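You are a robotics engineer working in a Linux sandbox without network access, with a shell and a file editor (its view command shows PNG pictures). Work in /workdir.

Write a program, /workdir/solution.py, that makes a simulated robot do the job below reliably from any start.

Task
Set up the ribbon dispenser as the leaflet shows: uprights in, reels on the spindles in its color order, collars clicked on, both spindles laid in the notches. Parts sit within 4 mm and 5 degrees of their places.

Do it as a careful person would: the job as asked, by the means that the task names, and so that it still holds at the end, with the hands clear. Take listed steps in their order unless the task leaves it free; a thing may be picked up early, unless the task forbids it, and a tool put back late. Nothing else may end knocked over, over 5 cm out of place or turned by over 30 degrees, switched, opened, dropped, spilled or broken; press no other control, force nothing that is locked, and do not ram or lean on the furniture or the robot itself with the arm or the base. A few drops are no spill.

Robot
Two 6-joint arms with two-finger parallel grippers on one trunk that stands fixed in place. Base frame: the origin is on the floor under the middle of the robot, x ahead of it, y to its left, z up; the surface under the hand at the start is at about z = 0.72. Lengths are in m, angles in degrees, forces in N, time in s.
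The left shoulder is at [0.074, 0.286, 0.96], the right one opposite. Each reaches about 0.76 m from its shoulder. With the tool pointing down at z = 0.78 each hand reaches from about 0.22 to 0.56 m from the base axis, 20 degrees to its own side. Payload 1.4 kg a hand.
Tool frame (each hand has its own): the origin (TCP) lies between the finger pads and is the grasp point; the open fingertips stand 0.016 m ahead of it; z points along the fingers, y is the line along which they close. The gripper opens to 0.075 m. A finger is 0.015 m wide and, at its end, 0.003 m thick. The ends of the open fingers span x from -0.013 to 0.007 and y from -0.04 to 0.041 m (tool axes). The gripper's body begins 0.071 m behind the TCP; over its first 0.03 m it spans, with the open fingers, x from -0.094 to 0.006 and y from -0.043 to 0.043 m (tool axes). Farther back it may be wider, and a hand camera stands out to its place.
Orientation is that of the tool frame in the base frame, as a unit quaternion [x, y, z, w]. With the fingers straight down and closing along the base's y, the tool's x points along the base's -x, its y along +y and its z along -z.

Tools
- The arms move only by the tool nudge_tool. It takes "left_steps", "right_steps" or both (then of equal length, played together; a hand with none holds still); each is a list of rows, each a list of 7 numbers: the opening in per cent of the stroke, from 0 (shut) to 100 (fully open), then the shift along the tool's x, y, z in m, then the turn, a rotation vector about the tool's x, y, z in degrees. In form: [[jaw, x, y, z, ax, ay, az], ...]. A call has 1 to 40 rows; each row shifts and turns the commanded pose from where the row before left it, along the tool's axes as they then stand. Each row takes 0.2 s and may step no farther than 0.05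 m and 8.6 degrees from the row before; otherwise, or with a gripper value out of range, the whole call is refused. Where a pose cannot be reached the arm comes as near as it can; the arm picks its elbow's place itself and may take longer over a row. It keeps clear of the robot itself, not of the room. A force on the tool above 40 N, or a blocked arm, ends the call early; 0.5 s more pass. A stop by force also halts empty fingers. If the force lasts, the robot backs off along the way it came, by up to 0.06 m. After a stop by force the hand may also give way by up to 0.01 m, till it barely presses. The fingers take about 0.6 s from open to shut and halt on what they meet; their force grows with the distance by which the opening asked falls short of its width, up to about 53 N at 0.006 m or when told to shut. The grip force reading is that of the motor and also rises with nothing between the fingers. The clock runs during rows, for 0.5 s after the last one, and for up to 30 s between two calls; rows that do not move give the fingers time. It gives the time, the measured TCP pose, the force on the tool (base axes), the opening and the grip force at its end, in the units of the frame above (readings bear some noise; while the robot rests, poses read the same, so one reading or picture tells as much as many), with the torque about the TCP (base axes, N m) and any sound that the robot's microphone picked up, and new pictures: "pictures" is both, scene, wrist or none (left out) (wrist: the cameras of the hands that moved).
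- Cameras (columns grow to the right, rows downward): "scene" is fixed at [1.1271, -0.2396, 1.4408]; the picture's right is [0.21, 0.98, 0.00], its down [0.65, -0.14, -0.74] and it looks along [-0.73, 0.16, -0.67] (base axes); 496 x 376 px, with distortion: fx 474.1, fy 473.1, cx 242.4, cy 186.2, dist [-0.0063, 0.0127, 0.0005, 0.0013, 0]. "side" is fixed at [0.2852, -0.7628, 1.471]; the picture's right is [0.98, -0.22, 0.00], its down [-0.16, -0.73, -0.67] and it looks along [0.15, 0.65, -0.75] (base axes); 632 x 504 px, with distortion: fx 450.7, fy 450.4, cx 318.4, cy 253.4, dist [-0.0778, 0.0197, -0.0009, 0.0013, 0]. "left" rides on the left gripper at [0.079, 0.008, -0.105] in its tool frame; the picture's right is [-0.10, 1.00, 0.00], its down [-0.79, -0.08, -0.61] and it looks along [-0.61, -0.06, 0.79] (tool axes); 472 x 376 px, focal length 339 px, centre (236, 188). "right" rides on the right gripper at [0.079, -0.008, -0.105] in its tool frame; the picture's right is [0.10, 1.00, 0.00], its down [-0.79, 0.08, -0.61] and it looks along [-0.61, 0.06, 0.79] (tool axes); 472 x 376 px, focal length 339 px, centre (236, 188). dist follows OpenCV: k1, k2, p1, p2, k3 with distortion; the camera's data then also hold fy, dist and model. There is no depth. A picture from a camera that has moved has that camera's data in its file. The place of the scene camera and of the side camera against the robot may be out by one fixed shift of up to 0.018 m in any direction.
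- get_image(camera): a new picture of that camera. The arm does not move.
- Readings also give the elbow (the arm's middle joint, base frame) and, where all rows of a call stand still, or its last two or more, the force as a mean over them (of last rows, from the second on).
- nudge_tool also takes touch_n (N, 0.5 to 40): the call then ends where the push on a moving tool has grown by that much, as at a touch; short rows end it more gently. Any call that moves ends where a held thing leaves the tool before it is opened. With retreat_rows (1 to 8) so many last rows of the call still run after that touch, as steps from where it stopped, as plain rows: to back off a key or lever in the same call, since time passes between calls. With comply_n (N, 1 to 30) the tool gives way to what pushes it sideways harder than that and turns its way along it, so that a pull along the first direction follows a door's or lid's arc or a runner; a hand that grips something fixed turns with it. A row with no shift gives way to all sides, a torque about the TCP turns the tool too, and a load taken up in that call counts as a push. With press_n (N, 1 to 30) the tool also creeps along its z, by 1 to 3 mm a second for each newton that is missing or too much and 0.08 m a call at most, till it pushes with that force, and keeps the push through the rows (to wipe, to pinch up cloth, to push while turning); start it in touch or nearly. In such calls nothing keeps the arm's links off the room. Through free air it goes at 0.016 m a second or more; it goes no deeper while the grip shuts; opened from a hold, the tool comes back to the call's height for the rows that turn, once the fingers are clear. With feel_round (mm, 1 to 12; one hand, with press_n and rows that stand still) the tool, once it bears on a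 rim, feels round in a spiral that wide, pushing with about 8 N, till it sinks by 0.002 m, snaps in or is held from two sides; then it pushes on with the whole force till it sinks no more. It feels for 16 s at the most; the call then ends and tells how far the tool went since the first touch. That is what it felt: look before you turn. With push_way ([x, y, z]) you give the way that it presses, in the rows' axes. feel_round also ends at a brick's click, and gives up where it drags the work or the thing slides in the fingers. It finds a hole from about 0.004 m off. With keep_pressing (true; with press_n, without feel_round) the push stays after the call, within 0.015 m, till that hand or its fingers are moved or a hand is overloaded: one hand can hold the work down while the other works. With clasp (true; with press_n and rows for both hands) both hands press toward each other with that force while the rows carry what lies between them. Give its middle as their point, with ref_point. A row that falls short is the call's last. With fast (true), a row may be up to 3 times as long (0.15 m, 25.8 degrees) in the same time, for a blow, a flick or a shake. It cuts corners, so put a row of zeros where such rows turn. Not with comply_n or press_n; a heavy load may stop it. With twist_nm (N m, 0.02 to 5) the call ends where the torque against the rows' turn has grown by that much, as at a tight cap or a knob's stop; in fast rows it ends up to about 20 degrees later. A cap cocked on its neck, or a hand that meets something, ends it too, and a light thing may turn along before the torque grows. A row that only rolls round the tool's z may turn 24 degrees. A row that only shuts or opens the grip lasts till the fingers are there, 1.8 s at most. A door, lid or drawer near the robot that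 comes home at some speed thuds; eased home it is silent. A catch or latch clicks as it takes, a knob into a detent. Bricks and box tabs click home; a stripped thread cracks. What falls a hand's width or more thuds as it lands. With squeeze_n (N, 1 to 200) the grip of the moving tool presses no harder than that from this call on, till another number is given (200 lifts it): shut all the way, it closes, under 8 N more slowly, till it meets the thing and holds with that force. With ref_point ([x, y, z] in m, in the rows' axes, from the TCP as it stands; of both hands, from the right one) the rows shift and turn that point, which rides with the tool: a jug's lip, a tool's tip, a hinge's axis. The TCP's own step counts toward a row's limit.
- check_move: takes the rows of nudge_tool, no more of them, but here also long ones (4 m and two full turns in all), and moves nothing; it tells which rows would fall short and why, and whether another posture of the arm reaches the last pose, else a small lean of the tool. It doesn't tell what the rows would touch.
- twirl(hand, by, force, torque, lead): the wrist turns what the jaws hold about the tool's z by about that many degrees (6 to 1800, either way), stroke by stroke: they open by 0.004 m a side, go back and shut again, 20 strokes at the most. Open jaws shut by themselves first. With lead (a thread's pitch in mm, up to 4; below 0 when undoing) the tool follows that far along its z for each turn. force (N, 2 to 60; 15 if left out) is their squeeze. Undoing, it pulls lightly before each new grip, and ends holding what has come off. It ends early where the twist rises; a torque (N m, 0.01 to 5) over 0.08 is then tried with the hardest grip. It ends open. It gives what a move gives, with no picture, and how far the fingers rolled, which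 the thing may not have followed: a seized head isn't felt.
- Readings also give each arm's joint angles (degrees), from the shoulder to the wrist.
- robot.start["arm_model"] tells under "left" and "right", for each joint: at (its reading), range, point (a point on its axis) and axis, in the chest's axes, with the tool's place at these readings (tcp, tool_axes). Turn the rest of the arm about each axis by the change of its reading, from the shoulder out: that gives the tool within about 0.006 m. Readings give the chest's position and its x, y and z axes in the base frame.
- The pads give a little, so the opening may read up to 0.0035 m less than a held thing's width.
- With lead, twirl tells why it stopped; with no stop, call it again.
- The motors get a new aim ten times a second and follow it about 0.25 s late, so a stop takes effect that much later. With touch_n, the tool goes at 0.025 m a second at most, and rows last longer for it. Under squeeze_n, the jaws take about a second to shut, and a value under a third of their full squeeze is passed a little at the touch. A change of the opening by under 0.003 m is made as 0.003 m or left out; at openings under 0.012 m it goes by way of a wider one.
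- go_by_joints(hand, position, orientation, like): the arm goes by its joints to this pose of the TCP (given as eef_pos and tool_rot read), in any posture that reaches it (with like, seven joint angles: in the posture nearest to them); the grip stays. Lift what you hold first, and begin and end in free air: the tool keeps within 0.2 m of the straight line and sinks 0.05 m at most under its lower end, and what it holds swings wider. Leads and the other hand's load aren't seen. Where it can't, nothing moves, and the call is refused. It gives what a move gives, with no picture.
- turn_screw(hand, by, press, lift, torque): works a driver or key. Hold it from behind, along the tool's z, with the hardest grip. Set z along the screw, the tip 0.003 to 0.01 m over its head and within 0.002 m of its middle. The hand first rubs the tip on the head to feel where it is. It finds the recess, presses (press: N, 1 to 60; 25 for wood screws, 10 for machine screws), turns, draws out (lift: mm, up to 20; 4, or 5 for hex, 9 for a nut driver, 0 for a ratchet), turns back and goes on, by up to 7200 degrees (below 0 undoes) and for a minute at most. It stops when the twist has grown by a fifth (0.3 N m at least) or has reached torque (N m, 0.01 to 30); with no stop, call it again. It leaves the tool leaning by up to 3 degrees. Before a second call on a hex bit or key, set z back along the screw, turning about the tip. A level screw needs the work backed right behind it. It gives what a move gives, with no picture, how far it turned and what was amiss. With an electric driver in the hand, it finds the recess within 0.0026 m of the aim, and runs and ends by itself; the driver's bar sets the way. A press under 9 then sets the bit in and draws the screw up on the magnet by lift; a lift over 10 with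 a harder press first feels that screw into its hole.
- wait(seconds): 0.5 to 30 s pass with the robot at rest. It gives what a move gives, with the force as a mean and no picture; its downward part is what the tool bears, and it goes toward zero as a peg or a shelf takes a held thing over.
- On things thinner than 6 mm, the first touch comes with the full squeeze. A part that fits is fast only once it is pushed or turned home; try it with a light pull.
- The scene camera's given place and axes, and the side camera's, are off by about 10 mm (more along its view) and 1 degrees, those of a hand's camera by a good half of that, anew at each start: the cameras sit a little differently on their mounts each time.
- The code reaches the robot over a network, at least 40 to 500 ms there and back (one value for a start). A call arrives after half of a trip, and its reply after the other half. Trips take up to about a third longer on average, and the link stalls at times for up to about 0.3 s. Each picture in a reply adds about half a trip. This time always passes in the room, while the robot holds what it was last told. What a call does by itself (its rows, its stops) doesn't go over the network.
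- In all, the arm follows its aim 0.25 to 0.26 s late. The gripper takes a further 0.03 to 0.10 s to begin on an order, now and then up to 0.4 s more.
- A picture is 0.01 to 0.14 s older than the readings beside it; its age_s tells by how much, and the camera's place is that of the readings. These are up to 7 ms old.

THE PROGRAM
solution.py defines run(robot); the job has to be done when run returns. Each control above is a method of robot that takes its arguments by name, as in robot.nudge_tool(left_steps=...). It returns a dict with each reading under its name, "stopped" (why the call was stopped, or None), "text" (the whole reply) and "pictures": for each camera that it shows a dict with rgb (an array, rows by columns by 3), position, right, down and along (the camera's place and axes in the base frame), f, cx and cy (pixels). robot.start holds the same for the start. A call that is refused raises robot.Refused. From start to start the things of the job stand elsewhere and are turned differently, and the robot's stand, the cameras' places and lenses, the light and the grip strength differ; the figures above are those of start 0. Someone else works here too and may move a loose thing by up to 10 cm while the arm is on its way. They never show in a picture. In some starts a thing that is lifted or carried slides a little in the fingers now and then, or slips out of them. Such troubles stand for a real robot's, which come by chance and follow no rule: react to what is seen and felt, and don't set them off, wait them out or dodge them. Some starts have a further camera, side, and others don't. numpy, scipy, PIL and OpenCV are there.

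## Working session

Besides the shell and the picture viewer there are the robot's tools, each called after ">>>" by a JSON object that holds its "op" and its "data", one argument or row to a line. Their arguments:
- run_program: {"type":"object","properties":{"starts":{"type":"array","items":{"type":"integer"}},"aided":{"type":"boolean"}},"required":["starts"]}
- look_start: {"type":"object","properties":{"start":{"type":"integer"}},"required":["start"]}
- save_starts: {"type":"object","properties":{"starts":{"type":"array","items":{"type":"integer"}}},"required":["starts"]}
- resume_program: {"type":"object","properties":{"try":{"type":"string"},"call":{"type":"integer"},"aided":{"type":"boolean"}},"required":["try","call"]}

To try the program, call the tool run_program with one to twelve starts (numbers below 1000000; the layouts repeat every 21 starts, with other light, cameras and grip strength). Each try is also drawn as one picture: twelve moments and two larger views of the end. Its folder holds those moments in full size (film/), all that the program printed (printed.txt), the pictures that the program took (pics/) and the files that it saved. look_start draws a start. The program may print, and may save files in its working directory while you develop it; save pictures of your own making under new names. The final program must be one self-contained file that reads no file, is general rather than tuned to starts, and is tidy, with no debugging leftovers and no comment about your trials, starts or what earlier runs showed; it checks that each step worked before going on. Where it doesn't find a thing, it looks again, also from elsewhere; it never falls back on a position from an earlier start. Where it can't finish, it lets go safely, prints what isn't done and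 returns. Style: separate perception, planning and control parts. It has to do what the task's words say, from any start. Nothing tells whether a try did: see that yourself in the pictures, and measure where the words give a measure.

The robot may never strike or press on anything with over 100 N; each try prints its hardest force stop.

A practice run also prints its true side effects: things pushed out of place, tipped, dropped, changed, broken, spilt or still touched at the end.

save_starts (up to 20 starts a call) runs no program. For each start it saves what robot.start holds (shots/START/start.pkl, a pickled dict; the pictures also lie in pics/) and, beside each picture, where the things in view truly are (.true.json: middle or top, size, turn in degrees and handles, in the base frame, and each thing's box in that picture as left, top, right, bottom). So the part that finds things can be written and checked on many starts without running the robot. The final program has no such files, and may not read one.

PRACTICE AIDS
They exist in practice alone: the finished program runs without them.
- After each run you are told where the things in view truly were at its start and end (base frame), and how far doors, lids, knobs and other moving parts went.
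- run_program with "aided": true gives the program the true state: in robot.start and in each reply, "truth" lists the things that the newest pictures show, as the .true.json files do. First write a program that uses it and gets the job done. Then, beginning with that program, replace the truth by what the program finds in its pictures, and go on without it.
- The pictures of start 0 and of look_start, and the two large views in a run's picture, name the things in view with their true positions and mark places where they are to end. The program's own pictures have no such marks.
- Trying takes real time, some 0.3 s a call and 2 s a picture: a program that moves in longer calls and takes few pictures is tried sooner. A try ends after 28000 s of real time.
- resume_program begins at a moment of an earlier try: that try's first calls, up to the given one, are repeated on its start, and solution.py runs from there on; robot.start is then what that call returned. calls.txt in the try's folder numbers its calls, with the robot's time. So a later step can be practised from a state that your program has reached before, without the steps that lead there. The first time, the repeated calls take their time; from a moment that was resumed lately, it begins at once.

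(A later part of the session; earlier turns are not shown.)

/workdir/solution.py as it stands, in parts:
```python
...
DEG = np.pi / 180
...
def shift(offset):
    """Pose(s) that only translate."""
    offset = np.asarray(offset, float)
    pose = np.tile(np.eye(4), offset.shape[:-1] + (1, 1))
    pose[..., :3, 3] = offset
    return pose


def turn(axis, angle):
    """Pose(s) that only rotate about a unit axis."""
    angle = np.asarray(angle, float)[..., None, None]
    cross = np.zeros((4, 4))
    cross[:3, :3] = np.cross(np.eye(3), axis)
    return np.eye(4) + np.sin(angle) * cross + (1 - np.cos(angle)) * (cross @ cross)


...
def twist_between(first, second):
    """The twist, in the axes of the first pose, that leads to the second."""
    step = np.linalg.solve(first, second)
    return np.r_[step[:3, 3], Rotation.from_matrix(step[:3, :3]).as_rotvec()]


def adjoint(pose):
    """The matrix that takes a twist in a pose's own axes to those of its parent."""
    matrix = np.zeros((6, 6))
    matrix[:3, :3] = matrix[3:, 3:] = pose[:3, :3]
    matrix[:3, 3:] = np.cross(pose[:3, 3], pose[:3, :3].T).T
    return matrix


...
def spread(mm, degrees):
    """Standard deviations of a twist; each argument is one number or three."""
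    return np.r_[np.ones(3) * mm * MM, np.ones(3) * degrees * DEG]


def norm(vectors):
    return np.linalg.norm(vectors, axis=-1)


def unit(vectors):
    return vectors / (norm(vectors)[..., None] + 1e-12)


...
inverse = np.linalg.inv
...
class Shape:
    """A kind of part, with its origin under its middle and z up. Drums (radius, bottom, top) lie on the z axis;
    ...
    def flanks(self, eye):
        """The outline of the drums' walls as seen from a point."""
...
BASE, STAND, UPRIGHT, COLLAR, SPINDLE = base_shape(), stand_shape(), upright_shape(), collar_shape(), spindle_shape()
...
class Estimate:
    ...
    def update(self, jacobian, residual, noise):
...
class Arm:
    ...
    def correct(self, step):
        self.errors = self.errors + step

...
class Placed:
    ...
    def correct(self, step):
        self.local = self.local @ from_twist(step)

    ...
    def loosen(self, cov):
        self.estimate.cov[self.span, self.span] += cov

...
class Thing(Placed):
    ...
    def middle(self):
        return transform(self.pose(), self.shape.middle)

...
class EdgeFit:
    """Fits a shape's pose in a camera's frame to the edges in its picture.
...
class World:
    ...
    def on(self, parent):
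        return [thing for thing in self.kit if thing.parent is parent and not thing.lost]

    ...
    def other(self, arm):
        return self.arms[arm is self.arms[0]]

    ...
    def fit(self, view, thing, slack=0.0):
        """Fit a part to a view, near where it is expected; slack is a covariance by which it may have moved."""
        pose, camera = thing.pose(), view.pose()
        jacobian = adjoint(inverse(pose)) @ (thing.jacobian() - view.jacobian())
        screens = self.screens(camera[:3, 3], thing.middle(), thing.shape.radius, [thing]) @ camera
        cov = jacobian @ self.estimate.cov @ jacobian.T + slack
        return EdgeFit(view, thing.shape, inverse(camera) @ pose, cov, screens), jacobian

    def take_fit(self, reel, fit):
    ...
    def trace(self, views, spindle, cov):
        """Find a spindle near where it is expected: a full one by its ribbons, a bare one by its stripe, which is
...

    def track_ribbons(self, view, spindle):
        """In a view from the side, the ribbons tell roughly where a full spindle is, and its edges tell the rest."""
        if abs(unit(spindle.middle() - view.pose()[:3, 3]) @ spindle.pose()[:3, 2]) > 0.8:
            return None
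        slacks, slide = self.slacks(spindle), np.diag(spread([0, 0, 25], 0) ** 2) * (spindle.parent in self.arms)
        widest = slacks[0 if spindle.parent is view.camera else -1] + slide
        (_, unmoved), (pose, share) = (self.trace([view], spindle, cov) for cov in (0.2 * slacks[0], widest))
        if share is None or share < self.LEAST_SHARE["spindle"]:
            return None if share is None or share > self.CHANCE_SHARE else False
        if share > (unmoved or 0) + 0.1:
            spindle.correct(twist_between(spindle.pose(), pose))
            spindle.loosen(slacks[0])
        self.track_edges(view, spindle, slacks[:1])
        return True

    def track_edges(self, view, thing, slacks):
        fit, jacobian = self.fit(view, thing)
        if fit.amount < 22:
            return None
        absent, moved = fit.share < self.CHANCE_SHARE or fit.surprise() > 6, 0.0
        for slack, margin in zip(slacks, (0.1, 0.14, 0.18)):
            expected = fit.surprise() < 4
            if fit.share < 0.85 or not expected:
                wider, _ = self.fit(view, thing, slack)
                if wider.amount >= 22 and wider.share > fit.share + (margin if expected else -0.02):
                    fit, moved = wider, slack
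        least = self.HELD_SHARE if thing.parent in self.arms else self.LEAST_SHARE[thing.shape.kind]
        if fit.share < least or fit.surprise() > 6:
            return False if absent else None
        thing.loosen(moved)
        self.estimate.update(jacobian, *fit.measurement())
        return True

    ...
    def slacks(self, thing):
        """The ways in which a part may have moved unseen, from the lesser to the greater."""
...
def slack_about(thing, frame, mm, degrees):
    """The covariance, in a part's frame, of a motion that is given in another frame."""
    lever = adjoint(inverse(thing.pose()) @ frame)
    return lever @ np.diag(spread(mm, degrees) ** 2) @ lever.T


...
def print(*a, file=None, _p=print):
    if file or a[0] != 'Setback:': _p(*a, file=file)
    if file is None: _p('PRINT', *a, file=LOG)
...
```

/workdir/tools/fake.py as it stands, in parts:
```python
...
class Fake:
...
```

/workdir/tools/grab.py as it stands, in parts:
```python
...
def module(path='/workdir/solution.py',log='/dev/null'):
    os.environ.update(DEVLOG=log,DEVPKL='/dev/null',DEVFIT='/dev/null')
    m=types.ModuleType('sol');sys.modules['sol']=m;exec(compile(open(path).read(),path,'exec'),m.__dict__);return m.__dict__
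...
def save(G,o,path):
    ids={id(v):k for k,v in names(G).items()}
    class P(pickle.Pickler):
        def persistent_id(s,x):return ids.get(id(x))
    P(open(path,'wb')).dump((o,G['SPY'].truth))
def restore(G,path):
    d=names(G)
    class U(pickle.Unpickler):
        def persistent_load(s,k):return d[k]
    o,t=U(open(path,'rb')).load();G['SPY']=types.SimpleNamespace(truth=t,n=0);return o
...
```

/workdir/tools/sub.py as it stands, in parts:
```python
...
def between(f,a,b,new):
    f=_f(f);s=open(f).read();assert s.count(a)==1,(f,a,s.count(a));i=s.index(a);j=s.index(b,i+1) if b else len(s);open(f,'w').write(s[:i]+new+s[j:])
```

```bash
cd /workdir && cat src/b_kit.py; sed -n '/^class EdgeFit/,/^def stripe_pairs/p' src/c_estimate.py
```

```text
# ======================================================================================================================
# Models: the kit
# ======================================================================================================================

# The leaflet's colour order, from each spindle's head to its collar: first the back spindle, then the front one.
COLOUR_ORDER = (("orange", "yellow", "green", "teal", "blue"), ("red", "pink", "white", "purple", "black"))
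# The colour of each reel's label, relative to that of its card rim.
LABEL_TINTS = {"red": (0.75, 0.27, 0.31), "pink": (1.01, 0.74, 0.93), "white": (1.07, 1.1, 1.18),
               "purple": (0.56, 0.39, 0.8), "black": (0.22, 0.22, 0.23), "orange": (0.94, 0.6, 0.31),
               "yellow": (1.04, 0.97, 0.41), "green": (0.28, 0.55, 0.36), "teal": (0.28, 0.68, 0.76),
               "blue": (0.27, 0.39, 0.78)}
# The tones of the parts and ribbons against the table's: the logarithms of brightness, red over green and green over
# blue, each with its spread.
TONES = {"table": ((0, 0, 0), (0.35, 0.045, 0.06)), "base": ((-0.04, 0.17, 0.22), (0.3, 0.06, 0.08)),
         "stand": ((-0.45, -0.21, -0.3), (0.35, 0.06, 0.08)), "collar": ((0, 0.05, 0.52), (0.6, 0.07, 0.16)),
         "upright": ((0.7, -0.12, -0.14), (0.25, 0.05, 0.06)), "spindle": ((0.25, -0.14, -0.18), (0.4, 0.05, 0.07)),
         "red": ((-0.6, 1.1, -0.16), (0.45, 0.35, 0.12)), "pink": ((0.1, 0.34, -0.28), (0.4, 0.1, 0.08)),
         "white": ((0.25, -0.09, -0.11), (0.4, 0.03, 0.04)), "purple": ((-0.5, 0.34, -0.8), (0.45, 0.14, 0.25)),
         "black": ((-1.3, -0.02, -0.06), (0.5, 0.06, 0.09)), "orange": ((-0.3, 0.47, 0.7), (0.45, 0.13, 0.27)),
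         "yellow": ((0, 0.05, 1.0), (0.45, 0.06, 0.32)), "green": ((-0.65, -0.7, 0.42), (0.5, 0.25, 0.18)),
         "teal": ((-0.45, -0.9, -0.15), (0.5, 0.33, 0.07)), "blue": ((-0.55, -0.4, -0.76), (0.5, 0.18, 0.2))}

BASE_LENGTH, BASE_WIDTH, BASE_HEIGHT = 0.22, 0.16, 0.022
SLOT_OFFSET, SLOT_LENGTH, SLOT_WIDTH = 0.0835, 0.101, 0.0106
UPRIGHT_LENGTH, UPRIGHT_THICKNESS, UPRIGHT_HEIGHT = 0.13, 0.01, 0.078
TENON_LENGTH, TENON_HEIGHT = 0.1, 0.016
NOTCH_OFFSET, NOTCH_WIDTH, NOTCH_DEPTH, NOTCH_MOUTH, NOTCH_FLARE = 0.038, 0.0104, 0.023, 0.0183, 0.008
RACK_LENGTH, RACK_WIDTH, RACK_PITCH, RACK_FLOOR, RACK_HEIGHT = 0.09, 0.08, 0.044, 0.006, 0.02
STAND_SIDE, STAND_HEIGHT, STAND_BORE = 0.07, 0.0265, 0.0055
REEL_RADIUS, REEL_HEIGHT, REEL_BORE, LABEL_INNER, LABEL_OUTER = 0.029, 0.026, 0.0076, 0.013, 0.025
COLLAR_RADIUS, COLLAR_HEIGHT, COLLAR_BORE = 0.0157, 0.012, 0.0055
SPINDLE_LENGTH, STUB_LENGTH, HEAD_HEIGHT, ROD_LENGTH = 0.189, 0.0193, 0.008, 0.134
PIN_RADIUS, HEAD_RADIUS, ROD_RADIUS = 0.004, 0.016, 0.005
ROD_START = STUB_LENGTH + HEAD_HEIGHT
ROD_END = ROD_START + ROD_LENGTH
RIBBON_RADIUS = 0.027
LEAFLET_WIDTH, LEAFLET_SLOPE = 0.42, np.tan(70 * DEG)
SPINDLE_SLANT = np.arctan((HEAD_RADIUS - PIN_RADIUS) / (SPINDLE_LENGTH - PIN_RADIUS - ROD_START))
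EDGE_STEP = 3.5 * MM
SPINS, HALF_TURNS = turn(Z, degrees_from(0, 345, 15)), turn(Z, [0, np.pi])


def box(low, high):
    """A convex solid as rows of outward normal and offset; all solids have fourteen rows."""
    faces = np.c_[np.r_[np.eye(3), -np.eye(3)], np.r_[-np.array(high), low]]
    return np.resize(faces, (14, 4))


def drum(radius, bottom, top):
    angles = np.arange(12) * np.pi / 6
    wall = np.c_[np.cos(angles), np.sin(angles), np.zeros(12), np.full(12, -0.966 * radius)]
    return np.r_[wall, [[0, 0, 1, -top], [0, 0, -1, bottom]]]


def distance_from(solids, points):
    """About how far points are from the nearest of some solids; below zero inside it."""
    beyond = points @ solids[..., :3].reshape(-1, 3).T + solids[..., 3].ravel()
    return beyond.reshape(points.shape[:-1] + solids.shape[:2]).max(axis=-1).min(axis=-1)


def line_edge(start, end, brighter=(0, 0, 0)):
    """Samples of a straight edge: rows of point, piece of the edge and way to its brighter side (zero if unknown)."""
    start, end = np.array(start, float), np.array(end, float)
    count = max(1, int(norm(end - start) / EDGE_STEP))
    piece = (end - start) / count
    return np.c_[start + (np.arange(count)[:, None] + 0.5) * piece, np.tile(np.r_[piece, brighter], (count, 1))]


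def round_edge(radius, height, brighter_outside=0):
    count = max(14, int(2 * np.pi * radius / EDGE_STEP))
    outward = turn(Z, np.arange(count) * 2 * np.pi / count)[:, :3, 0]
    return np.c_[outward * radius + height * Z, np.cross(Z, outward) * 2 * np.pi * radius / count,
                 outward * brighter_outside]


def square_edge(middle, length, width, brighter_outside=0):
    corners = np.array(middle) + np.array([[1, -1, 0], [1, 1, 0], [-1, 1, 0], [-1, -1, 0]]) * [length / 2, width / 2, 0]
    return np.concatenate([line_edge(a, b, unit(np.cross(b - a, Z)) * brighter_outside)
                           for a, b in zip(corners, np.roll(corners, -1, axis=0))])


def pinch(height, pitch, depth):
    """A grasp in a part's frame. The point `depth` ahead of the TCP lies on the part's axis at the given height, the
    fingers close along y, and they point `pitch` away from straight down."""
    return shift(height * Z) @ turn(Y, np.pi - pitch) @ shift(-depth * Z)


def low_grasps(depth, pitches=np.r_[degrees_from(-80, 0, 10), degrees_from(8, 72, 4)]):
    """Grasps that keep the fingertips just off the surface under a part."""
    return np.array([pinch(3 * MM + (FINGER_TIP - depth) * np.cos(pitch) + 7 * MM * abs(np.sin(pitch)), pitch, depth)
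                     for pitch in pitches])


# The drawback of a grip that may use up the margins of room and reach.
LAST_RESORT = 5.0


class Grip:
    """How a part is held: how wide it is between the fingers, how hard it is squeezed, the grasps to choose from, and
    how far the fingers may open. A grip with a drawback is taken only where the others are poor."""

    def __init__(self, width, squeeze, grasps, widest=STROKE, drawback=0.0):
        self.width, self.squeeze, self.grasps, self.widest, self.drawback = width, squeeze, np.array(grasps), widest, drawback

    def opening(self, gap):
        return min(self.widest, self.width + 2 * gap)


class Shape:
    """A kind of part, with its origin under its middle and z up. Drums (radius, bottom, top) lie on the z axis;
    symmetries are the motions that leave it looking the same."""

    def __init__(self, kind, edges, boxes=(), drums=(), grips=(), symmetries=(np.eye(4),)):
        self.kind, self.drums, self.grips, self.symmetries = kind, drums, grips, np.array(symmetries)
        self.fixed_edges = np.concatenate(edges)
        self.solids = np.array([box(*corners) for corners in boxes] + [drum(*sizes) for sizes in drums])
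        points = np.concatenate([self.fixed_edges] + [self.flanks(eye) for eye in (X, Y)])[:, :3]
        points = points[np.argsort(-norm(points[:, :2]), kind="stable")]
        self.skin = points[np.unique(np.round(points / 0.014), axis=0, return_index=True)[1]]
        self.middle = (points.min(axis=0) + points.max(axis=0)) / 2 * Z
        self.radius = norm(points - self.middle).max()

    def flanks(self, eye):
        """The outline of the drums' walls as seen from a point."""
        edges = [np.zeros((0, 9))]
        for radius, bottom, top in self.drums:
            grazing = np.arccos(min(1.0, radius / (norm(eye[:2]) + 1e-9)))
            for foot in radius * turn(Z, np.arctan2(eye[1], eye[0]) + np.array([-grazing, grazing]))[:, :3, 0]:
                edges.append(line_edge(foot + bottom * Z, foot + top * Z))
        return np.concatenate(edges)

    def edges(self, eye):
        return np.r_[self.fixed_edges, self.flanks(eye)]


def base_shape():
    top = BASE_HEIGHT * Z
    edges = [square_edge(top, BASE_LENGTH, BASE_WIDTH), square_edge(0 * Z, BASE_LENGTH, BASE_WIDTH)[::4]]
    edges += [square_edge(top + sign * SLOT_OFFSET * X, SLOT_WIDTH, SLOT_LENGTH, 1) for sign in (-1, 1)]
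    half = np.array([BASE_LENGTH, BASE_WIDTH, 0]) / 2
    return Shape("base", edges, boxes=[(-half, half + top)])


def stand_shape():
    top = STAND_HEIGHT * Z
    half = np.array([STAND_SIDE, STAND_SIDE, 0]) / 2
    edges = [square_edge(top, STAND_SIDE, STAND_SIDE), square_edge(0 * Z, STAND_SIDE, STAND_SIDE)[::2],
             round_edge(STAND_BORE, STAND_HEIGHT, 1)]
    edges += [line_edge(half * [a, b, 0], half * [a, b, 0] + top) for a in (-1, 1) for b in (-1, 1)]
    return Shape("stand", edges, boxes=[(-half, half + top)])


def upright_shape():
    end, top, side, floor = UPRIGHT_LENGTH / 2, UPRIGHT_HEIGHT, UPRIGHT_THICKNESS / 2, UPRIGHT_HEIGHT - NOTCH_DEPTH
    inner, outer = NOTCH_OFFSET - NOTCH_WIDTH / 2, NOTCH_OFFSET + NOTCH_WIDTH / 2
    inner_lip, outer_lip = NOTCH_OFFSET - NOTCH_MOUTH / 2, NOTCH_OFFSET + NOTCH_MOUTH / 2
    half = [(TENON_LENGTH / 2, 0), (TENON_LENGTH / 2, TENON_HEIGHT), (end, TENON_HEIGHT), (end, top), (outer_lip, top),
            (outer, top - NOTCH_FLARE), (outer, floor), (inner, floor), (inner, top - NOTCH_FLARE), (inner_lip, top)]
    profile = np.array([[x, 0, z] for x, z in half] + [[-x, 0, z] for x, z in half[::-1]])
    edges = [line_edge(a + y * Y, b + y * Y) for a, b in zip(profile, np.roll(profile, -1, axis=0)) for y in (-side, side)]
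    edges += [line_edge(corner - side * Y, corner + side * Y) for corner in profile if corner[2] == top]
    spans = [(-TENON_LENGTH / 2, TENON_LENGTH / 2, 0, floor), (-end, end, TENON_HEIGHT, floor),
             (-end, -outer_lip, TENON_HEIGHT, top), (-inner_lip, inner_lip, TENON_HEIGHT, top),
             (outer_lip, end, TENON_HEIGHT, top)]
    by_faces = Grip(UPRIGHT_THICKNESS, 200, [pinch(top - 0.018, pitch, 0) for pitch in degrees_from(-70, 70, 10)])
    by_end = Grip(UPRIGHT_THICKNESS, 200, [shift(-0.054 * X) @ pinch(floor + 0.008, pitch, 0)
                                           for pitch in degrees_from(40, 80, 5)], drawback=1.5)
    by_notches = Grip(2 * inner, 200, shift(floor * Z) @ turn(Z, np.pi / 2) @ low_grasps(13 * MM, degrees_from(-90, 90, 10)),
                      2 * inner + 7 * MM, 1.0)
    boxes = [((a, -side, c), (b, side, d)) for a, b, c, d in spans]
    return Shape("upright", edges, boxes, (), [by_faces, by_end, by_notches], HALF_TURNS)


def disc_symmetries(height):
    return np.r_[SPINS, shift(height * Z) @ turn(X, np.pi) @ SPINS]


def reel_shape(label_shows):
    rings = [(REEL_BORE, 1), (REEL_RADIUS, -1)] + [(LABEL_INNER, -1), (LABEL_OUTER, 1)] * label_shows
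    edges = [round_edge(radius, top * REEL_HEIGHT, top * side) for radius, side in rings for top in (0, 1)]
    card = 1.5 * MM
    drums = [(REEL_RADIUS, 0, card), (RIBBON_RADIUS, 0, REEL_HEIGHT), (REEL_RADIUS, REEL_HEIGHT - card, REEL_HEIGHT)]
    return Shape("reel", edges, (), drums, [Grip(2 * REEL_RADIUS, 25, low_grasps(2 * MM))], disc_symmetries(REEL_HEIGHT))


def collar_shape():
    edges = [round_edge(radius, height) for radius in (COLLAR_BORE, COLLAR_RADIUS) for height in (0, COLLAR_HEIGHT)]
    grip = Grip(2 * COLLAR_RADIUS, 200, low_grasps(9 * MM))
    return Shape("collar", edges, (), [(COLLAR_RADIUS, 0, COLLAR_HEIGHT)], [grip], disc_symmetries(COLLAR_HEIGHT))


def spindle_shape():
    edges = [round_edge(HEAD_RADIUS, STUB_LENGTH), round_edge(HEAD_RADIUS, ROD_START), round_edge(PIN_RADIUS, 0),
             round_edge(PIN_RADIUS / 2, SPINDLE_LENGTH - 0.5 * MM)]
    drums = [(PIN_RADIUS, 0, STUB_LENGTH), (HEAD_RADIUS, STUB_LENGTH, ROD_START), (ROD_RADIUS, ROD_START, ROD_END),
             (PIN_RADIUS, ROD_END, SPINDLE_LENGTH - 3 * MM)]
    grasps = []
    for height in (0.05, 0.07, 0.085, 0.1, 0.115, 0.13):
        room = HEAD_RADIUS - (height - ROD_START) * np.sin(SPINDLE_SLANT) - 2 * MM
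        for pitch in np.r_[degrees_from(-140, -40, 10), degrees_from(40, 140, 10)]:
            overshoot = (room - 5 * MM * abs(np.cos(pitch))) / abs(np.sin(pitch))
            grasps.append(pinch(height, pitch, FINGER_TIP - overshoot))
    across = pinch(STUB_LENGTH + HEAD_HEIGHT / 2, np.pi / 2, FINGER_TIP + ROD_RADIUS + 1 * MM) @ turn(Z, np.pi / 2)
    nips = [turn(Z, spin) @ pinch(height, sign * pitch, FINGER_TIP - 6 * MM) for height in (0.055, 0.068, 0.082, 0.096)
            for sign in (1, -1) for pitch in degrees_from(60, 120, 10) for spin in degrees_from(0, 10, 5)]
    by_rod, by_head = Grip(2 * ROD_RADIUS, 200, grasps), Grip(HEAD_HEIGHT, 200, across @ HALF_TURNS, drawback=3.0)
    by_tips = Grip(2 * ROD_RADIUS, 200, nips, 2 * ROD_RADIUS + 8 * MM, LAST_RESORT)
    return Shape("spindle", edges, (), drums, [by_rod, by_head, by_tips], SPINS)


def hook_grip(shape):
    """The lowest corner of the shut fingertips set in the mouth of a disc's bore, to drag it."""
    tips, grasps = np.array([[x, y, z] for x, _, z in FINGER_OUTLINE[3:5] for y in (-2.8 * MM, 2.8 * MM)]), []
    for pitch, roll in itertools.product(degrees_from(25, 65, 8), degrees_from(-110, 110, 22)):
        tool = pinch(0, pitch, 0) @ turn(Z, roll)
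        corners = transform(tool, tips)
        lowest = np.average(corners, axis=0, weights=np.exp(-corners[:, 2] / (3 * MM)))
        grasps.append(shift(2 * shape.middle - 3 * MM * Z - lowest) @ tool)
    return Grip(0.0, 200, grasps, 0.0)


def push_grip():
    """A fingertip set on a collar on each side of the spindle's pin."""
    grasps = []
    for pitch in degrees_from(0, 45, 5):
        tool = pinch(0, pitch, 0)
        low, high = sorted(transform(tool, FINGER_OUTLINE[3:5] * [1, 0, 1]), key=lambda corner: corner[2])
        grasps.append(shift(COLLAR_HEIGHT * Z - low - (high - low) * [0.3, 0.3, 0]) @ tool)
    return Grip(2 * PIN_RADIUS, 200, grasps, 2 * PIN_RADIUS + 6 * MM)


def rack_shape():
    half = np.array([RACK_LENGTH, RACK_WIDTH, 0]) / 2
    return Shape("rack", [square_edge(RACK_HEIGHT * Z, RACK_LENGTH, RACK_WIDTH)], boxes=[(-half, half + RACK_HEIGHT * Z)])


BASE, STAND, UPRIGHT, COLLAR, SPINDLE = base_shape(), stand_shape(), upright_shape(), collar_shape(), spindle_shape()
REEL, WHITE_REEL, RACK = reel_shape(True), reel_shape(False), rack_shape()
IN_STAND = shift((STAND_HEIGHT - STUB_LENGTH) * Z)
ON_ITS_SIDE = turn(Y, np.pi / 2 + SPINDLE_SLANT) @ shift(-SPINDLE.middle)
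ON_ITS_SIDE[2, 3] += HEAD_RADIUS * np.cos(SPINDLE_SLANT) - (SPINDLE.middle[2] - ROD_START) * np.sin(SPINDLE_SLANT)
# The ways in which parts are laid out on the table: the pose, the height of the outline as seen from above, the turns
# to try, and how sure the pose is once that outline has been found.
RESTS = {"base": (np.eye(4), BASE_HEIGHT, degrees_from(-180, -3, 3), spread([2, 2, 0.1], [0.05, 0.05, 2])),
         "stand": (np.eye(4), STAND_HEIGHT, degrees_from(0, 85, 5), spread([3, 3, 0.1], [0.05, 0.05, 4])),
         "reel": (np.eye(4), REEL_HEIGHT, [0.0], spread([4, 4, 0.1], 0.1)),
         "collar": (np.eye(4), COLLAR_HEIGHT, [0.0], spread([2, 2, 0.1], 0.1)),
         "upright": (shift(RACK_FLOOR * Z), RACK_FLOOR + UPRIGHT_HEIGHT, degrees_from(0, 177, 3),
                     spread([3, 3, 0.2], [0.7, 0.2, 2])),
         "spindle": (ON_ITS_SIDE, 0.012, degrees_from(0, 357, 3), spread([4, 2, 5], [2, 3, 0]))}
# A full spindle is carried by its middle reel.
FULL_SPINDLE_GRIP = Grip(2 * REEL_RADIUS, 35, [pinch(ROD_START + 2.5 * REEL_HEIGHT, sign * pitch, 2 * MM)
                                               for sign in (1, -1) for pitch in degrees_from(40, 140, 10)])


class EdgeFit:
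    """Fits a shape's pose in a camera's frame to the edges in its picture.

    Afterwards, amount tells how much of the shape's edges should show (in pairs of pixels), share how many of those
    were found, and information how well they fix the pose.
    """

    FAINT = 0.03
    # By how many pixels edges are found off their places: one by one, all together, and all together on chrome.
    SCATTER, BIAS, GLOSSY_BIAS = 0.35, 0.14, 0.3

    def __init__(self, view, shape, pose, cov, screens=()):
        self.view, self.shape, self.screens = view, shape, screens
        self.prior, self.cov = pose, cov + np.diag(spread(0.02, 0.02) ** 2)
        self.pose, self.information, self.share, self.amount = pose, np.zeros((6, 6)), 0.0, 0.0
        for width in (1.0, 0.4, 0.2):
            if self.linearise():
                self.search(width)
        for reach in (2.5, 2.0, 2.0):
            if self.linearise():
                self.refine(reach)

    def linearise(self):
        """Find the visible edges, and how each moves across itself with the pose."""
        eye = inverse(self.pose)[:3, 3]
        edges = self.shape.edges(eye)
        edges = edges[self.view.shows(self.view.project(transform(self.pose, edges[None, :, :3])))[0]]
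        edges = edges[~hidden(eye, edges[:, :3], self.shape.solids)]
        edges = edges[~hidden(np.zeros(3), transform(self.pose, edges[:, :3]), self.screens)]
        points, small = edges[:, :3], 1e-5
        self.pixels = self.view.project(transform(self.pose, points))

        def flow(motion):
            return (self.view.project(transform(self.pose, points + small * motion)) - self.pixels) / small

        pieces = flow(edges[:, 3:6])
        self.normals = unit(pieces)[:, ::-1] * [1, -1]
        self.weights = np.minimum(norm(pieces) / 2, 1.5)
        self.signs = np.sign(np.sum(flow(edges[:, 6:]) * self.normals, axis=1))
        motions = [X, Y, Z] + [np.cross(axis, points) for axis in (X, Y, Z)]
        self.slopes = np.array([np.sum(flow(motion) * self.normals, axis=1) for motion in motions]).T
        self.amount = self.weights.sum()
        return len(points) >= 6

    def search(self, width):
        """Move to the pose under which most edges lie, by sampling poses and closing in on the best."""
        cov = self.cov * width ** 2
        reach = min(3 * np.sqrt(np.sum(self.slopes @ cov * self.slopes, axis=1).mean()), 60)
        if reach < 1.5:
            return
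        offsets = np.arange(-np.ceil(reach), np.ceil(reach) + 0.1, 0.5)
        strength = self.view.edge_strength(self.pixels, self.normals, self.signs, offsets)
        strength = strength / (strength + 4 * self.FAINT)
        here, stiffness = twist_between(self.prior, self.pose), inverse(self.cov)
        rows, mean, dice = np.arange(len(strength)), np.zeros(6), np.random.default_rng(0)
        for blur in np.geomspace(max(reach / 5, 1.0), 1.0, 7):
            smooth = np.pad(ndimage.gaussian_filter1d(strength, blur, axis=1), ((0, 0), (1, 1)))
            steps = mean + dice.standard_normal((500, 6)) @ np.linalg.cholesky(cov).T
            columns = np.clip(np.rint((steps @ self.slopes.T - offsets[0]) * 2) + 1, 0, len(offsets) + 1).astype(int)
            scores = smooth[rows, columns] @ self.weights / self.amount
            scores -= 0.002 * np.sum((here + steps) @ stiffness * (here + steps), axis=1)
            best = steps[np.argsort(-scores)[:35]]
            mean, cov = best.mean(axis=0), 1.2 * np.cov(best.T) + 0.05 * cov
        self.pose = self.pose @ from_twist(mean)

    def refine(self, reach):
        """Pull the edges onto the nearest ones in the picture."""
        offsets = np.arange(-reach, reach + 0.1, 0.5)
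        strength = self.view.edge_strength(self.pixels, self.normals, self.signs, offsets)
        before, peak, after = strength[:, :-2], strength[:, 1:-1], strength[:, 2:]
        merit = np.sqrt(peak) * np.exp(-0.5 * (offsets[1:-1] / (0.7 * reach)) ** 2)
        merit *= (peak >= before) & (peak > after) & (peak > self.FAINT) & (np.minimum(before, after) > 0)
        pick = np.arange(len(merit)), merit.argmax(axis=1)
        gaps = offsets[1:-1][pick[1]] + 0.25 * (after - before)[pick] / ((2 * peak - before - after)[pick] + 1e-6)
        found = merit[pick] > 0
        gaps = np.where(found, gaps, 0)
        trust = self.weights * found / (self.SCATTER ** 2 + (0.8 * self.FAINT / (peak[pick] + 1e-6)) ** 2)
        here, stiffness, step = twist_between(self.prior, self.pose), inverse(self.cov), np.zeros(6)
        for scale in (1.5, 1.0, 0.7, 0.6):
            weights = trust / (1 + ((gaps - self.slopes @ step) / scale) ** 2) ** 2
            self.information = self.slopes.T @ (self.slopes * weights[:, None])
            step = np.linalg.solve(self.information + stiffness, self.slopes.T @ (weights * gaps) - stiffness @ here)
        self.share = self.weights @ (found & (np.abs(gaps - self.slopes @ step) < 0.8)) / self.amount
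        self.pose = self.pose @ from_twist(step)

    def surprise(self):
        """By how many standard deviations the fit lies off the expected pose."""
        step, noise = self.measurement()
        return np.sqrt(step @ np.linalg.solve(self.cov + noise, step))

    def measurement(self):
        """What the picture alone tells: the twist from the expected pose, and its covariance."""
        stiffness, step = inverse(self.cov), twist_between(self.prior, self.pose)
        noise = inverse(self.information + 0.01 * stiffness)
        bias = self.GLOSSY_BIAS if self.shape is SPINDLE else self.BIAS
        return step + noise @ stiffness @ step, (4 + self.amount * (bias / self.SCATTER) ** 2) * noise


# What a spot counts for where a picture cannot tell whether a part is there.
UNTOLD = 0.35


def stripe_pairs():
```

```bash
cd /workdir && cat tools/grab.py tools/graball.py src/dev.py; ls runs | tail -14
```

```text
"""grab.py RUN FUNC N OUT: replays RUN with its own code; pickles the args of the first call of FUNC (or Class.method) at/after robot call N (N=x: first that raises)"""
from fake import *
import types
NAMED=['BASE','STAND','UPRIGHT','COLLAR','SPINDLE','REEL','WHITE_REEL','RACK']
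def module(path='/workdir/solution.py',log='/dev/null'):
    os.environ.update(DEVLOG=log,DEVPKL='/dev/null',DEVFIT='/dev/null')
    m=types.ModuleType('sol');sys.modules['sol']=m;exec(compile(open(path).read(),path,'exec'),m.__dict__);return m.__dict__
def names(G):
    d={'FULL':G['FULL_SPINDLE_GRIP']}
    for n in NAMED:
        d[n]=G[n];d.update({n+'.g%d'%i:g for i,g in enumerate(G[n].grips)})
        if G[n].grips:d[n+'.g']=G[n].grips
    return d
def save(G,o,path):
    ids={id(v):k for k,v in names(G).items()}
    class P(pickle.Pickler):
        def persistent_id(s,x):return ids.get(id(x))
    P(open(path,'wb')).dump((o,G['SPY'].truth))
def restore(G,path):
    d=names(G)
    class U(pickle.Unpickler):
        def persistent_load(s,k):return d[k]
    o,t=U(open(path,'rb')).load();G['SPY']=types.SimpleNamespace(truth=t,n=0);return o
if __name__=='__main__':
    run,func,n,out=sys.argv[1:5];G=module(run+'/solution.py');f=Fake(run,G,1e9,True)
    c,_,name=func.rpartition('.');old=getattr(G[c],name) if c else G[name]
    def g(*a,**k):
        keep=[getattr(x,'world',x) if type(x).__name__ in('Worker','Lookout','Hand') else x for x in a]
        if n!='x' and G['SPY'].n>=int(n):save(G,keep,out);print('saved at',G['SPY'].n);raise End
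        try:return old(*a,**k)
        except G['Failure']:
            if n=='x':save(G,keep,out);print('saved at',G['SPY'].n);raise End
            raise
    setattr(G[c],name,g) if c else G.update({name:g})
    try:G['run'](f)
    except End:pass
"""graball.py FUNC PREFIX RUN...: pickles the args of every call"""
from grab import *
func,prefix=sys.argv[1:3]
for run in [os.path.abspath(a) for a in sys.argv[3:]]:
    G=module(run+'/solution.py');f=Fake(run,G,1e9,True)
    c,_,name=func.rpartition('.');old=getattr(G[c],name) if c else G[name]
    def g(*a,**k):
        keep=[getattr(x,'world',x) if type(x).__name__ in('Worker','Lookout','Hand') else x for x in a]
        r=keep[0].room;p,d=r.points,r.distances;r.points=None;r.distances=d.astype(np.float16)
        save(G,keep,'%s_%s_%d.pkl'%(prefix,run.split('start')[-1],G['SPY'].n));r.points,r.distances=p,d
        return old(*a,**k)
    setattr(G[c],name,g) if c else G.update({name:g})
    try:G['run'](f)
    except End:pass


# ---- dev hooks ----
import pickle, time, traceback, os
np.set_printoptions(precision=1, suppress=True, linewidth=200)
LOG = open(os.environ.get('DEVLOG', 'dev.txt'), 'w', buffering=1)
def log(*a): print(*a, file=LOG)
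class Spy:
    def __init__(s, robot):
        s.r = robot; s.start = robot.start; s.Refused = robot.Refused; s.n = 0; s.truth = robot.start.get('truth'); s.t0 = time.time(); s.spent = 0
        s.f = open(os.environ.get('DEVPKL', 'calls.pkl'), 'wb'); s.dump('start', {}, robot.start)
    def dump(s, name, k, r):
        r = dict(r); r['pictures'] = {c: dict(p, rgb=cv2.imencode('.png', p['rgb'], [cv2.IMWRITE_PNG_COMPRESSION, 1])[1]) for c, p in (r.get('pictures') or {}).items()}
        pickle.dump((name, k, r), s.f); s.f.flush()
    def __getattr__(s, name):
        def call(**k):
            t = time.time(); r = getattr(s.r, name)(**k); s.spent += time.time() - t; s.n += 1; s.dump(name, k, r); s.truth = r.get('truth', s.truth)
            h = k.get('hand') or ('left' if 'left_steps' in k else 'right')
            if 'clock' in r:
                known = ('left', 'right', 'chest', 'clock', 'truth')
                extra = [l for l in r['text'].split('\n') if l and not l.startswith(known)]
                log('#%d' % s.n, 't%.0f' % r['clock'], h[0], name[:2], len(k.get(h + '_steps', ())), np.array(r[h + '_eef_pos']) * 1e3, 'F', np.array(r[h + '_ft_force']), 'w%.1f' % (r[h + '_width'] * 1e3), 'g%.0f' % r[h + '_grip_force'], 'PIC' if r.get('pictures') else '', *[e[:200] for e in extra])
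            else: log('#%d' % s.n, name, k)
            return r
        return call
SPY = None
def wrap(cls, name, after=None, before=None):
    f = getattr(cls, name) if cls else globals()[name]
    def g(*a, **k):
        if before: before(*a, **k)
        t = time.time(); r = f(*a, **k)
        if after: after(r, time.time() - t, *a, **k)
        return r
    if cls: setattr(cls, name, g)
    else: globals()[name] = g
FITS = []; OVER = open(os.environ.get('DEVFIT', 'fits.pkl'), 'wb')
wrap(World, 'fit', lambda r, dt, *a: FITS.append(r[0]))
TR = []
wrap(None, 'trace_spindle', lambda r, dt, *a: TR.append(r[1]))
wrap(Overview, 'evidence', lambda r, dt, o, t: log('  EVID', t.name, t.middle() * 1e3, '%.2f' % r, true_error(t)))
wrap(Lookout, 'make_sure_of', None, lambda l, t: log('SURE?', t.name, t.misses, t.confirmed))
wrap(Thing, 'lose', None, lambda t: log('LOST', t.name))
wrap(Worker, 'bring', lambda r, dt, w, t, g=None: log('DONE', t.name, g and twist_between(g.seat @ shift(t.shape.middle), t.local @ shift(t.shape.middle)) / spread(1, 1)))
def true_error(thing):
    c = [t for t in SPY.truth or [] if t['name'].endswith(thing.shape.kind)]
    if not c: return ''
    t = min(c, key=lambda t: norm(t['centre'] - thing.middle())); d = (thing.middle() - t['centre']) * 1e3
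    return 'err%s tilt%d/%.0f' % (d, t['tilt'], angle_between(thing.pose()[:3, 2], Z) / DEG) if norm(d) < 40 else ''
def _tb(w, view, thing, *a): FITS.clear(); TR.clear(); thing._was = thing.middle(), thing.pose()
def _ta(r, dt, w, view, thing, slacks=()):
    if r is None: return
    if TR: return log('    trace', thing.name, r, *['%.2f' % (t or 0) for t in TR], 'moved', (thing.middle() - thing._was[0]) * 1e3, true_error(thing))
    f = max(FITS, key=lambda f: f.share)
    pickle.dump((getattr(view, 'n', -1), getattr(view, 'cam', ''), thing.name, r, f.pixels), OVER); OVER.flush()
    mv = (thing.middle() - thing._was[0]) * 1e3
    if len(slacks) != 1 or not r or norm(mv) > 2: log('    see', thing.name, r, ' '.join('%.2f(%.1f)' % (f.share, f.surprise()) for f in FITS), 'n%d' % f.amount, 'moved', mv, '%.1fd' % (angle_between(thing.pose()[:3, 2], thing._was[1][:3, 2]) / DEG), true_error(thing))
wrap(World, 'track', _ta, _tb)
def _rd(r, dt, w, reply):
    for v, c in zip(r, reply.get('pictures') or {}): v.n, v.cam = SPY.n, c
wrap(World, 'read', _rd)
def pitch_of(g): return np.arctan2(g[0, 2], -g[2, 2]) / DEG
wrap(None, 'plan_move', lambda m, dt, w, thing, goal, *a: log('  PLAN', m.thing.name, 'w%.0f' % (m.grip.width * 1e3), 'at', m.thing.middle() * 1e3, '%.2f' % m.score, '%.1fs' % dt, *((m.arm.hand, 'pitch %.0f' % pitch_of(m.grasp), 'h%.0f' % (m.grasp[2, 3] * 1e3), 'direct' if m.goal is goal else m.goal.pose()[:3, 3] * 1e3) if m.arm else ())))
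wrap(None, 'plan_route', lambda r, dt, *a: log('  route', len(r), '%.1fs' % dt, r[-1] / DEG) if dt > 1 or len(r) > 4 else 0)
wrap(Hand, 'learn', None, lambda h, tool, p: log('      lack', (transform(tool, p) - transform(h.arm.pose(), p)) * 1e3))
def print(*a, file=None, _p=print):
    if file or a[0] != 'Setback:': _p(*a, file=file)
    if file is None: _p('PRINT', *a, file=LOG)
_run = globals().get('run')
def run(robot):
    global SPY
    SPY = Spy(robot)
    try: (globals().get('main') or _run)(SPY)
    except Exception: log("\n".join(l for l in traceback.format_exc().splitlines()[-16:] if "^^" not in l)); print('CRASH', traceback.format_exc().splitlines()[-1])
    log('END calls', SPY.n, 'real %.0f' % (time.time() - SPY.t0), 'in calls %.0f' % SPY.spent)
wrap(Worker, 'lower', lambda r, dt, w, t, g, tool, floor: log('  BLOCKED') if not r and floor > -0.03 else 0)
wrap(Goal, 'height_of', lambda r, dt, g, t: log('  HEIGHT', t.name, (transform(t.pose(), g.lead) - transform(g.pose(), g.lead) - g.entry * Z) * 1e3))
020_start96
021_start96
022_start126
022_start127
022_start129
022_start131
022_start132
022_start133
022_start134
022_start136
022_start137
022_start138
022_start140
022_start146
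```

```bash
cd /workdir && ./ed <<'E'
between('d','    def track_ribbons','    def track_edges','''    def track_ribbons(self, view, spindle):
        """In a view from the side, the ribbons tell roughly where a full spindle is, and its edges tell the rest."""
        broadside = norm(np.cross(unit(spindle.middle() - view.pose()[:3, 3]), spindle.pose()[:3, 2]))
        if broadside < 0.53:
            return None
        least, *_, widest = self.slacks(spindle)
        if spindle.parent in self.arms:
            widest = slack_about(spindle, spindle.parent.pose(), [5, 1.5, 5], [1, 8, 1]) + np.diag(spread([0, 0, 25], 0) ** 2)
        (_, unmoved), (pose, share) = (self.trace([view], spindle, cov) for cov in (0.2 * least, widest))
        if share is None or share < self.LEAST_SHARE["spindle"] * broadside:
            return None if share is None or share > self.CHANCE_SHARE * broadside else False
        if share > 1.33 * (unmoved or 0):
            spindle.correct(twist_between(spindle.pose(), pose))
            spindle.loosen(4 * least)
        self.track_edges(view, spindle, [least])
        return True

''')
sub('d','''        """Fit a part to a view, near where it is expected; slack is a covariance by which it may have moved."""
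        pose, camera = thing.pose(), view.pose()
        jacobian = adjoint(inverse(pose)) @ (thing.jacobian() - view.jacobian())
        screens = self.screens(camera[:3, 3], thing.middle(), thing.shape.radius, [thing]) @ camera
        cov = jacobian @ self.estimate.cov @ jacobian.T + slack
        return EdgeFit(view, thing.shape, inverse(camera) @ pose, cov, screens), jacobian
''','''        """Fit a part, with the uprights that stand in it, to a view, near where it is expected; slack is a covariance
        by which it may have moved."""
        pose, camera = thing.pose(), view.pose()
        uprights = [other for other in self.on(thing) if other.shape is UPRIGHT and other.confirmed]
        shape = thing.shape.joined_with(UPRIGHT, [upright.local for upright in uprights])
        jacobian = adjoint(inverse(pose)) @ (thing.jacobian() - view.jacobian())
        screens = self.screens(camera[:3, 3], thing.middle(), shape.radius, [thing] + uprights) @ camera
        cov = jacobian @ self.estimate.cov @ jacobian.T + slack
        return EdgeFit(view, shape, inverse(camera) @ pose, cov, screens), jacobian
''')
sub('b','''        return np.r_[self.fixed_edges, self.flanks(eye)]
''','''        return np.r_[self.fixed_edges, self.flanks(eye)]

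    def joined_with(self, other, poses):
        """This shape with the edges and solids of another one added in some poses."""
        whole = copy.copy(self)
        for pose in poses:
            edges = (other.fixed_edges.reshape(-1, 3) @ pose[:3, :3].T).reshape(-1, 9) + np.r_[pose[:3, 3], np.zeros(6)]
            whole.fixed_edges, whole.solids = np.r_[whole.fixed_edges, edges], np.r_[whole.solids, other.solids @ inverse(pose)]
        return whole
''')
sub('c','self.shape is SPINDLE else self.BIAS','self.shape.kind == "spindle" else self.BIAS')
E
grep -n "def between" -A8 ed | head -20
cat > tools/t57.py <<'E'
"""compare base tracking old vs composite on replay"""
from grab import *
import copy,glob
if sys.argv[1]=='grab':
  os.makedirs('/tmp/g/bs',exist_ok=True)
  for run in [os.path.abspath(a) for a in sys.argv[2:]]:
    G=module(run+'/solution.py');f=Fake(run,G,1e9,True);old=G['World'].track_edges
    def g(w,v,t,sl,G=G,old=old,run=run):
        if t.name=='base' and len(sl)==2 and sum(o.confirmed and o.name=='upright' for o in w.on(t))>=1:
            r=w.room;p,d=r.points,r.distances;r.points=None;r.distances=None
            save(G,[w,v,t],'/tmp/g/bs/%s_%03d.pkl'%(run.split('start')[-1],G['SPY'].n));r.points,r.distances=p,d
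        return old(w,v,t,sl)
    G['World'].track_edges=g
    try:G['run'](f)
    except End:pass
else:
  G=module();globals().update({k:v for k,v in G.items() if k not in('print','__name__')})
  J=Shape.joined_with;R=[]
  for p in sorted(glob.glob('/tmp/g/bs/*.pkl')):
    o=[];row=[]
    for d in (np.eye(4),shift([.012,.009,0])@turn(Z,4*DEG),shift([-.004,-.016,0])@turn(Z,-6*DEG)):
      for comp in (0,1):
        w,v,t=restore(G,p);c=[x for x in G['SPY'].truth if x['name'].endswith('base')]
        if not comp:
            for u in w.on(t):u.confirmed=False
        ref=np.array(c[0]['centre']) if c else t.middle()
        e0=norm((t.middle()-ref)[:2])*1e3
        t.local=t.local@d;G['FITS'].clear();r=w.track_edges(v,t,w.slacks(t))
        e=norm((t.middle()-ref)[:2])*1e3;row.append((e,r is True))
        o.append('%s %.2f n%3d %2.0f'%(str(r)[0],max(f.share for f in G['FITS']),G['FITS'][0].amount,e)+' |'*comp)
    R.append(row)
    if len(sys.argv)>2:print(p[10:-4],'%2.0f'%e0,*o)
  R=np.array(R);print(len(R),'good',((R[...,0]<6)&(R[...,1]>0)).sum(0),'false',((R[...,0]>=6)&(R[...,1]>0)).sum(0))
E
cd tools; (timeout 560 python3 t57.py grab ../runs/022_start126 ../runs/022_start140 ../runs/022_start129 > /dev/null 2>&1 &) ; timeout 560 python3 t57.py grab ../runs/022_start127 ../runs/022_start133 ../runs/022_start131 2>&1 | tail -3; ls /tmp/g/bs | wc -l
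```

```text
2540 solution.py
Stopped, because the spindle has slid in the fingers. Not done: spindles laid in the notches.
Stopped, because the spindle has slid in the fingers. Not done: spindles laid in the notches.
The dispenser is set up.
126
```

```bash
cd /workdir/tools; sleep 30; ls /tmp/g/bs | wc -l; timeout 540 python3 t57.py cmp v > /tmp/t57.txt 2>&1; tail -1 /tmp/t57.txt; grep ^126 /tmp/t57.txt | tail -32
```

```text
136
136 good [74 95 11 46 36 70] false [31 22 63 33 52 34]
126_471  3 T 0.74 n 62  3 T 0.75 n178  3 | T 0.91 n 63  4 T 0.70 n175  4 | T 0.62 n 49  4 T 0.62 n181  4 |
126_472  3 T 0.91 n112  3 T 0.98 n303  3 | T 0.82 n134 20 T 0.98 n343  3 | T 0.76 n 96 17 T 0.95 n286  3 |
126_484  3 T 0.88 n 63  3 T 0.86 n 63  3 | T 0.85 n 61 13 T 0.81 n 76 13 | T 0.86 n 49 15 T 0.85 n 49 14 |
126_485  3 T 0.98 n109  3 T 0.86 n258  3 | T 0.75 n 80 21 F 0.53 n211 14 | F 0.50 n 75 19 F 0.32 n259 19 |
126_504  7 T 0.95 n 40  3 T 0.95 n 40  3 | T 0.67 n 73 14 F 0.47 n114 13 | N 0.00 n  1 23 N 0.00 n  1 23 |
126_505  3 T 0.94 n115  2 T 0.89 n256  2 | T 0.73 n 83 22 T 0.88 n229  2 | F 0.62 n 88 19 F 0.59 n263 19 |
126_534 16 T 0.79 n 58 16 T 0.78 n163  4 | T 0.67 n 70 16 F 0.48 n206 16 | T 0.77 n 49 18 F 0.33 n149 32 |
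126_535 16 T 0.87 n104 17 T 0.93 n377  2 | T 0.70 n131 21 T 0.92 n382  2 | F 0.35 n104 32 T 0.91 n368  2 |
126_537 17 T 1.00 n 64  3 T 0.95 n164  3 | T 0.86 n 70 11 N 0.54 n227 14 | T 1.00 n 50  3 T 0.70 n139  8 |
126_538  3 T 0.87 n 68  3 T 0.84 n183  2 | F 0.61 n 82 13 F 0.35 n211 13 | T 0.94 n 52  4 T 0.84 n136  2 |
126_540  3 T 0.72 n138  3 T 0.74 n462  2 | F 0.51 n144 13 T 0.75 n477  2 | T 0.63 n109 17 T 0.75 n436  3 |
126_541  2 T 0.82 n 47  2 T 0.80 n311  2 | T 0.63 n 57 19 F 0.41 n303 14 | F 0.44 n 62 19 T 0.75 n305  2 |
126_542  2 N 0.00 n  6  2 T 0.78 n 61  2 | N 0.43 n 10 14 N 0.58 n 74 14 | T 0.64 n 53 16 T 0.79 n 91  8 |
126_543  2 N 0.00 n  3  2 T 0.81 n 96  3 | N 0.00 n 10 14 F 0.44 n 92 14 | F 0.40 n 60 19 T 0.84 n132  4 |
126_552  2 N 1.00 n 13  2 T 0.90 n 46  3 | N 0.08 n 19 14 T 0.79 n 27 12 | N 0.00 n  7 19 T 0.93 n 27  4 |
126_553  2 T 0.89 n 22 15 T 0.83 n199  2 | T 0.65 n 36 51 F 0.49 n218 14 | N 0.00 n  9 19 F 0.48 n177 19 |
126_564 14 N 0.00 n  6 14 F 0.40 n 33 14 | N 0.00 n  9 26 F 0.22 n 33 26 | N 0.00 n  1  5 N 0.50 n 21  5 |
126_565 14 T 0.80 n 76 17 N 0.48 n325 14 | F 0.55 n 53 26 F 0.42 n303 26 | T 0.87 n 60 17 T 0.73 n274  1 |
126_576 14 N 0.00 n  3 14 F 0.48 n 31 14 | N 0.00 n  6 26 F 0.52 n 33 26 | N 0.00 n  0  4 N 0.50 n 27  4 |
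126_577 14 T 0.80 n 76 15 N 0.47 n332 14 | F 0.43 n 56 26 F 0.40 n302 26 | T 0.81 n 63 16 T 0.62 n272  2 |
126_588 15 N 0.00 n  3 15 F 0.52 n 33 15 | N 0.00 n  6 27 F 0.46 n 33 27 | N 0.00 n  0  4 N 0.53 n 28  4 |
126_589 15 T 0.73 n 82 15 N 0.48 n339 15 | F 0.41 n 76 27 F 0.43 n319 27 | T 0.81 n 64 16 T 0.63 n280  3 |
126_603 15 N 0.00 n  3 15 F 0.56 n 31 15 | N 0.00 n  6 27 F 0.48 n 31 27 | N 0.00 n  0  4 N 0.60 n 30  4 |
126_604 15 T 0.75 n 78 15 N 0.48 n339 15 | N 0.48 n 72 26 F 0.34 n317 26 | T 0.82 n 64 16 F 0.49 n281  4 |
126_622 15 N 0.00 n  1 15 N 0.52 n 37 15 | N 0.00 n  3 27 F 0.38 n 33 27 | N 0.00 n  0  4 T 0.67 n 31  4 |
126_623 15 T 0.78 n 82 15 N 0.51 n337 15 | N 0.47 n 63 27 F 0.45 n321 27 | T 0.75 n 66 17 F 0.61 n284  4 |
126_638 15 N 0.00 n  1 15 N 0.36 n 20 15 | N 0.00 n  4 27 N 0.48 n 38 27 | N 0.00 n  0  4 N 0.20 n 15  4 |
126_654  2 N 0.00 n  0  2 N 0.00 n  6  2 | N 0.00 n  0 14 N 0.00 n  6 14 | N 0.00 n  0 18 N 0.00 n  7 18 |
126_655  2 T 0.92 n 39  2 N 0.66 n132  2 | N 0.53 n 67 14 N 0.55 n152 14 | N 0.07 n 21 18 F 0.44 n106 18 |
126_675  2 N 0.00 n  7  2 T 0.81 n 88  7 | N 0.33 n  9 14 T 0.67 n 88  6 | F 0.62 n 63 18 F 0.56 n143 18 |
126_676  2 T 0.91 n 48  2 T 0.85 n125  2 | F 0.48 n 75 14 F 0.53 n124 14 | N 0.21 n 21 18 T 0.86 n 97  1 |
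126_678  2 T 0.85 n138  2 T 0.67 n377  4 | T 0.72 n139 19 F 0.59 n341 14 | T 0.87 n135  2 F 0.62 n382 18 |
```

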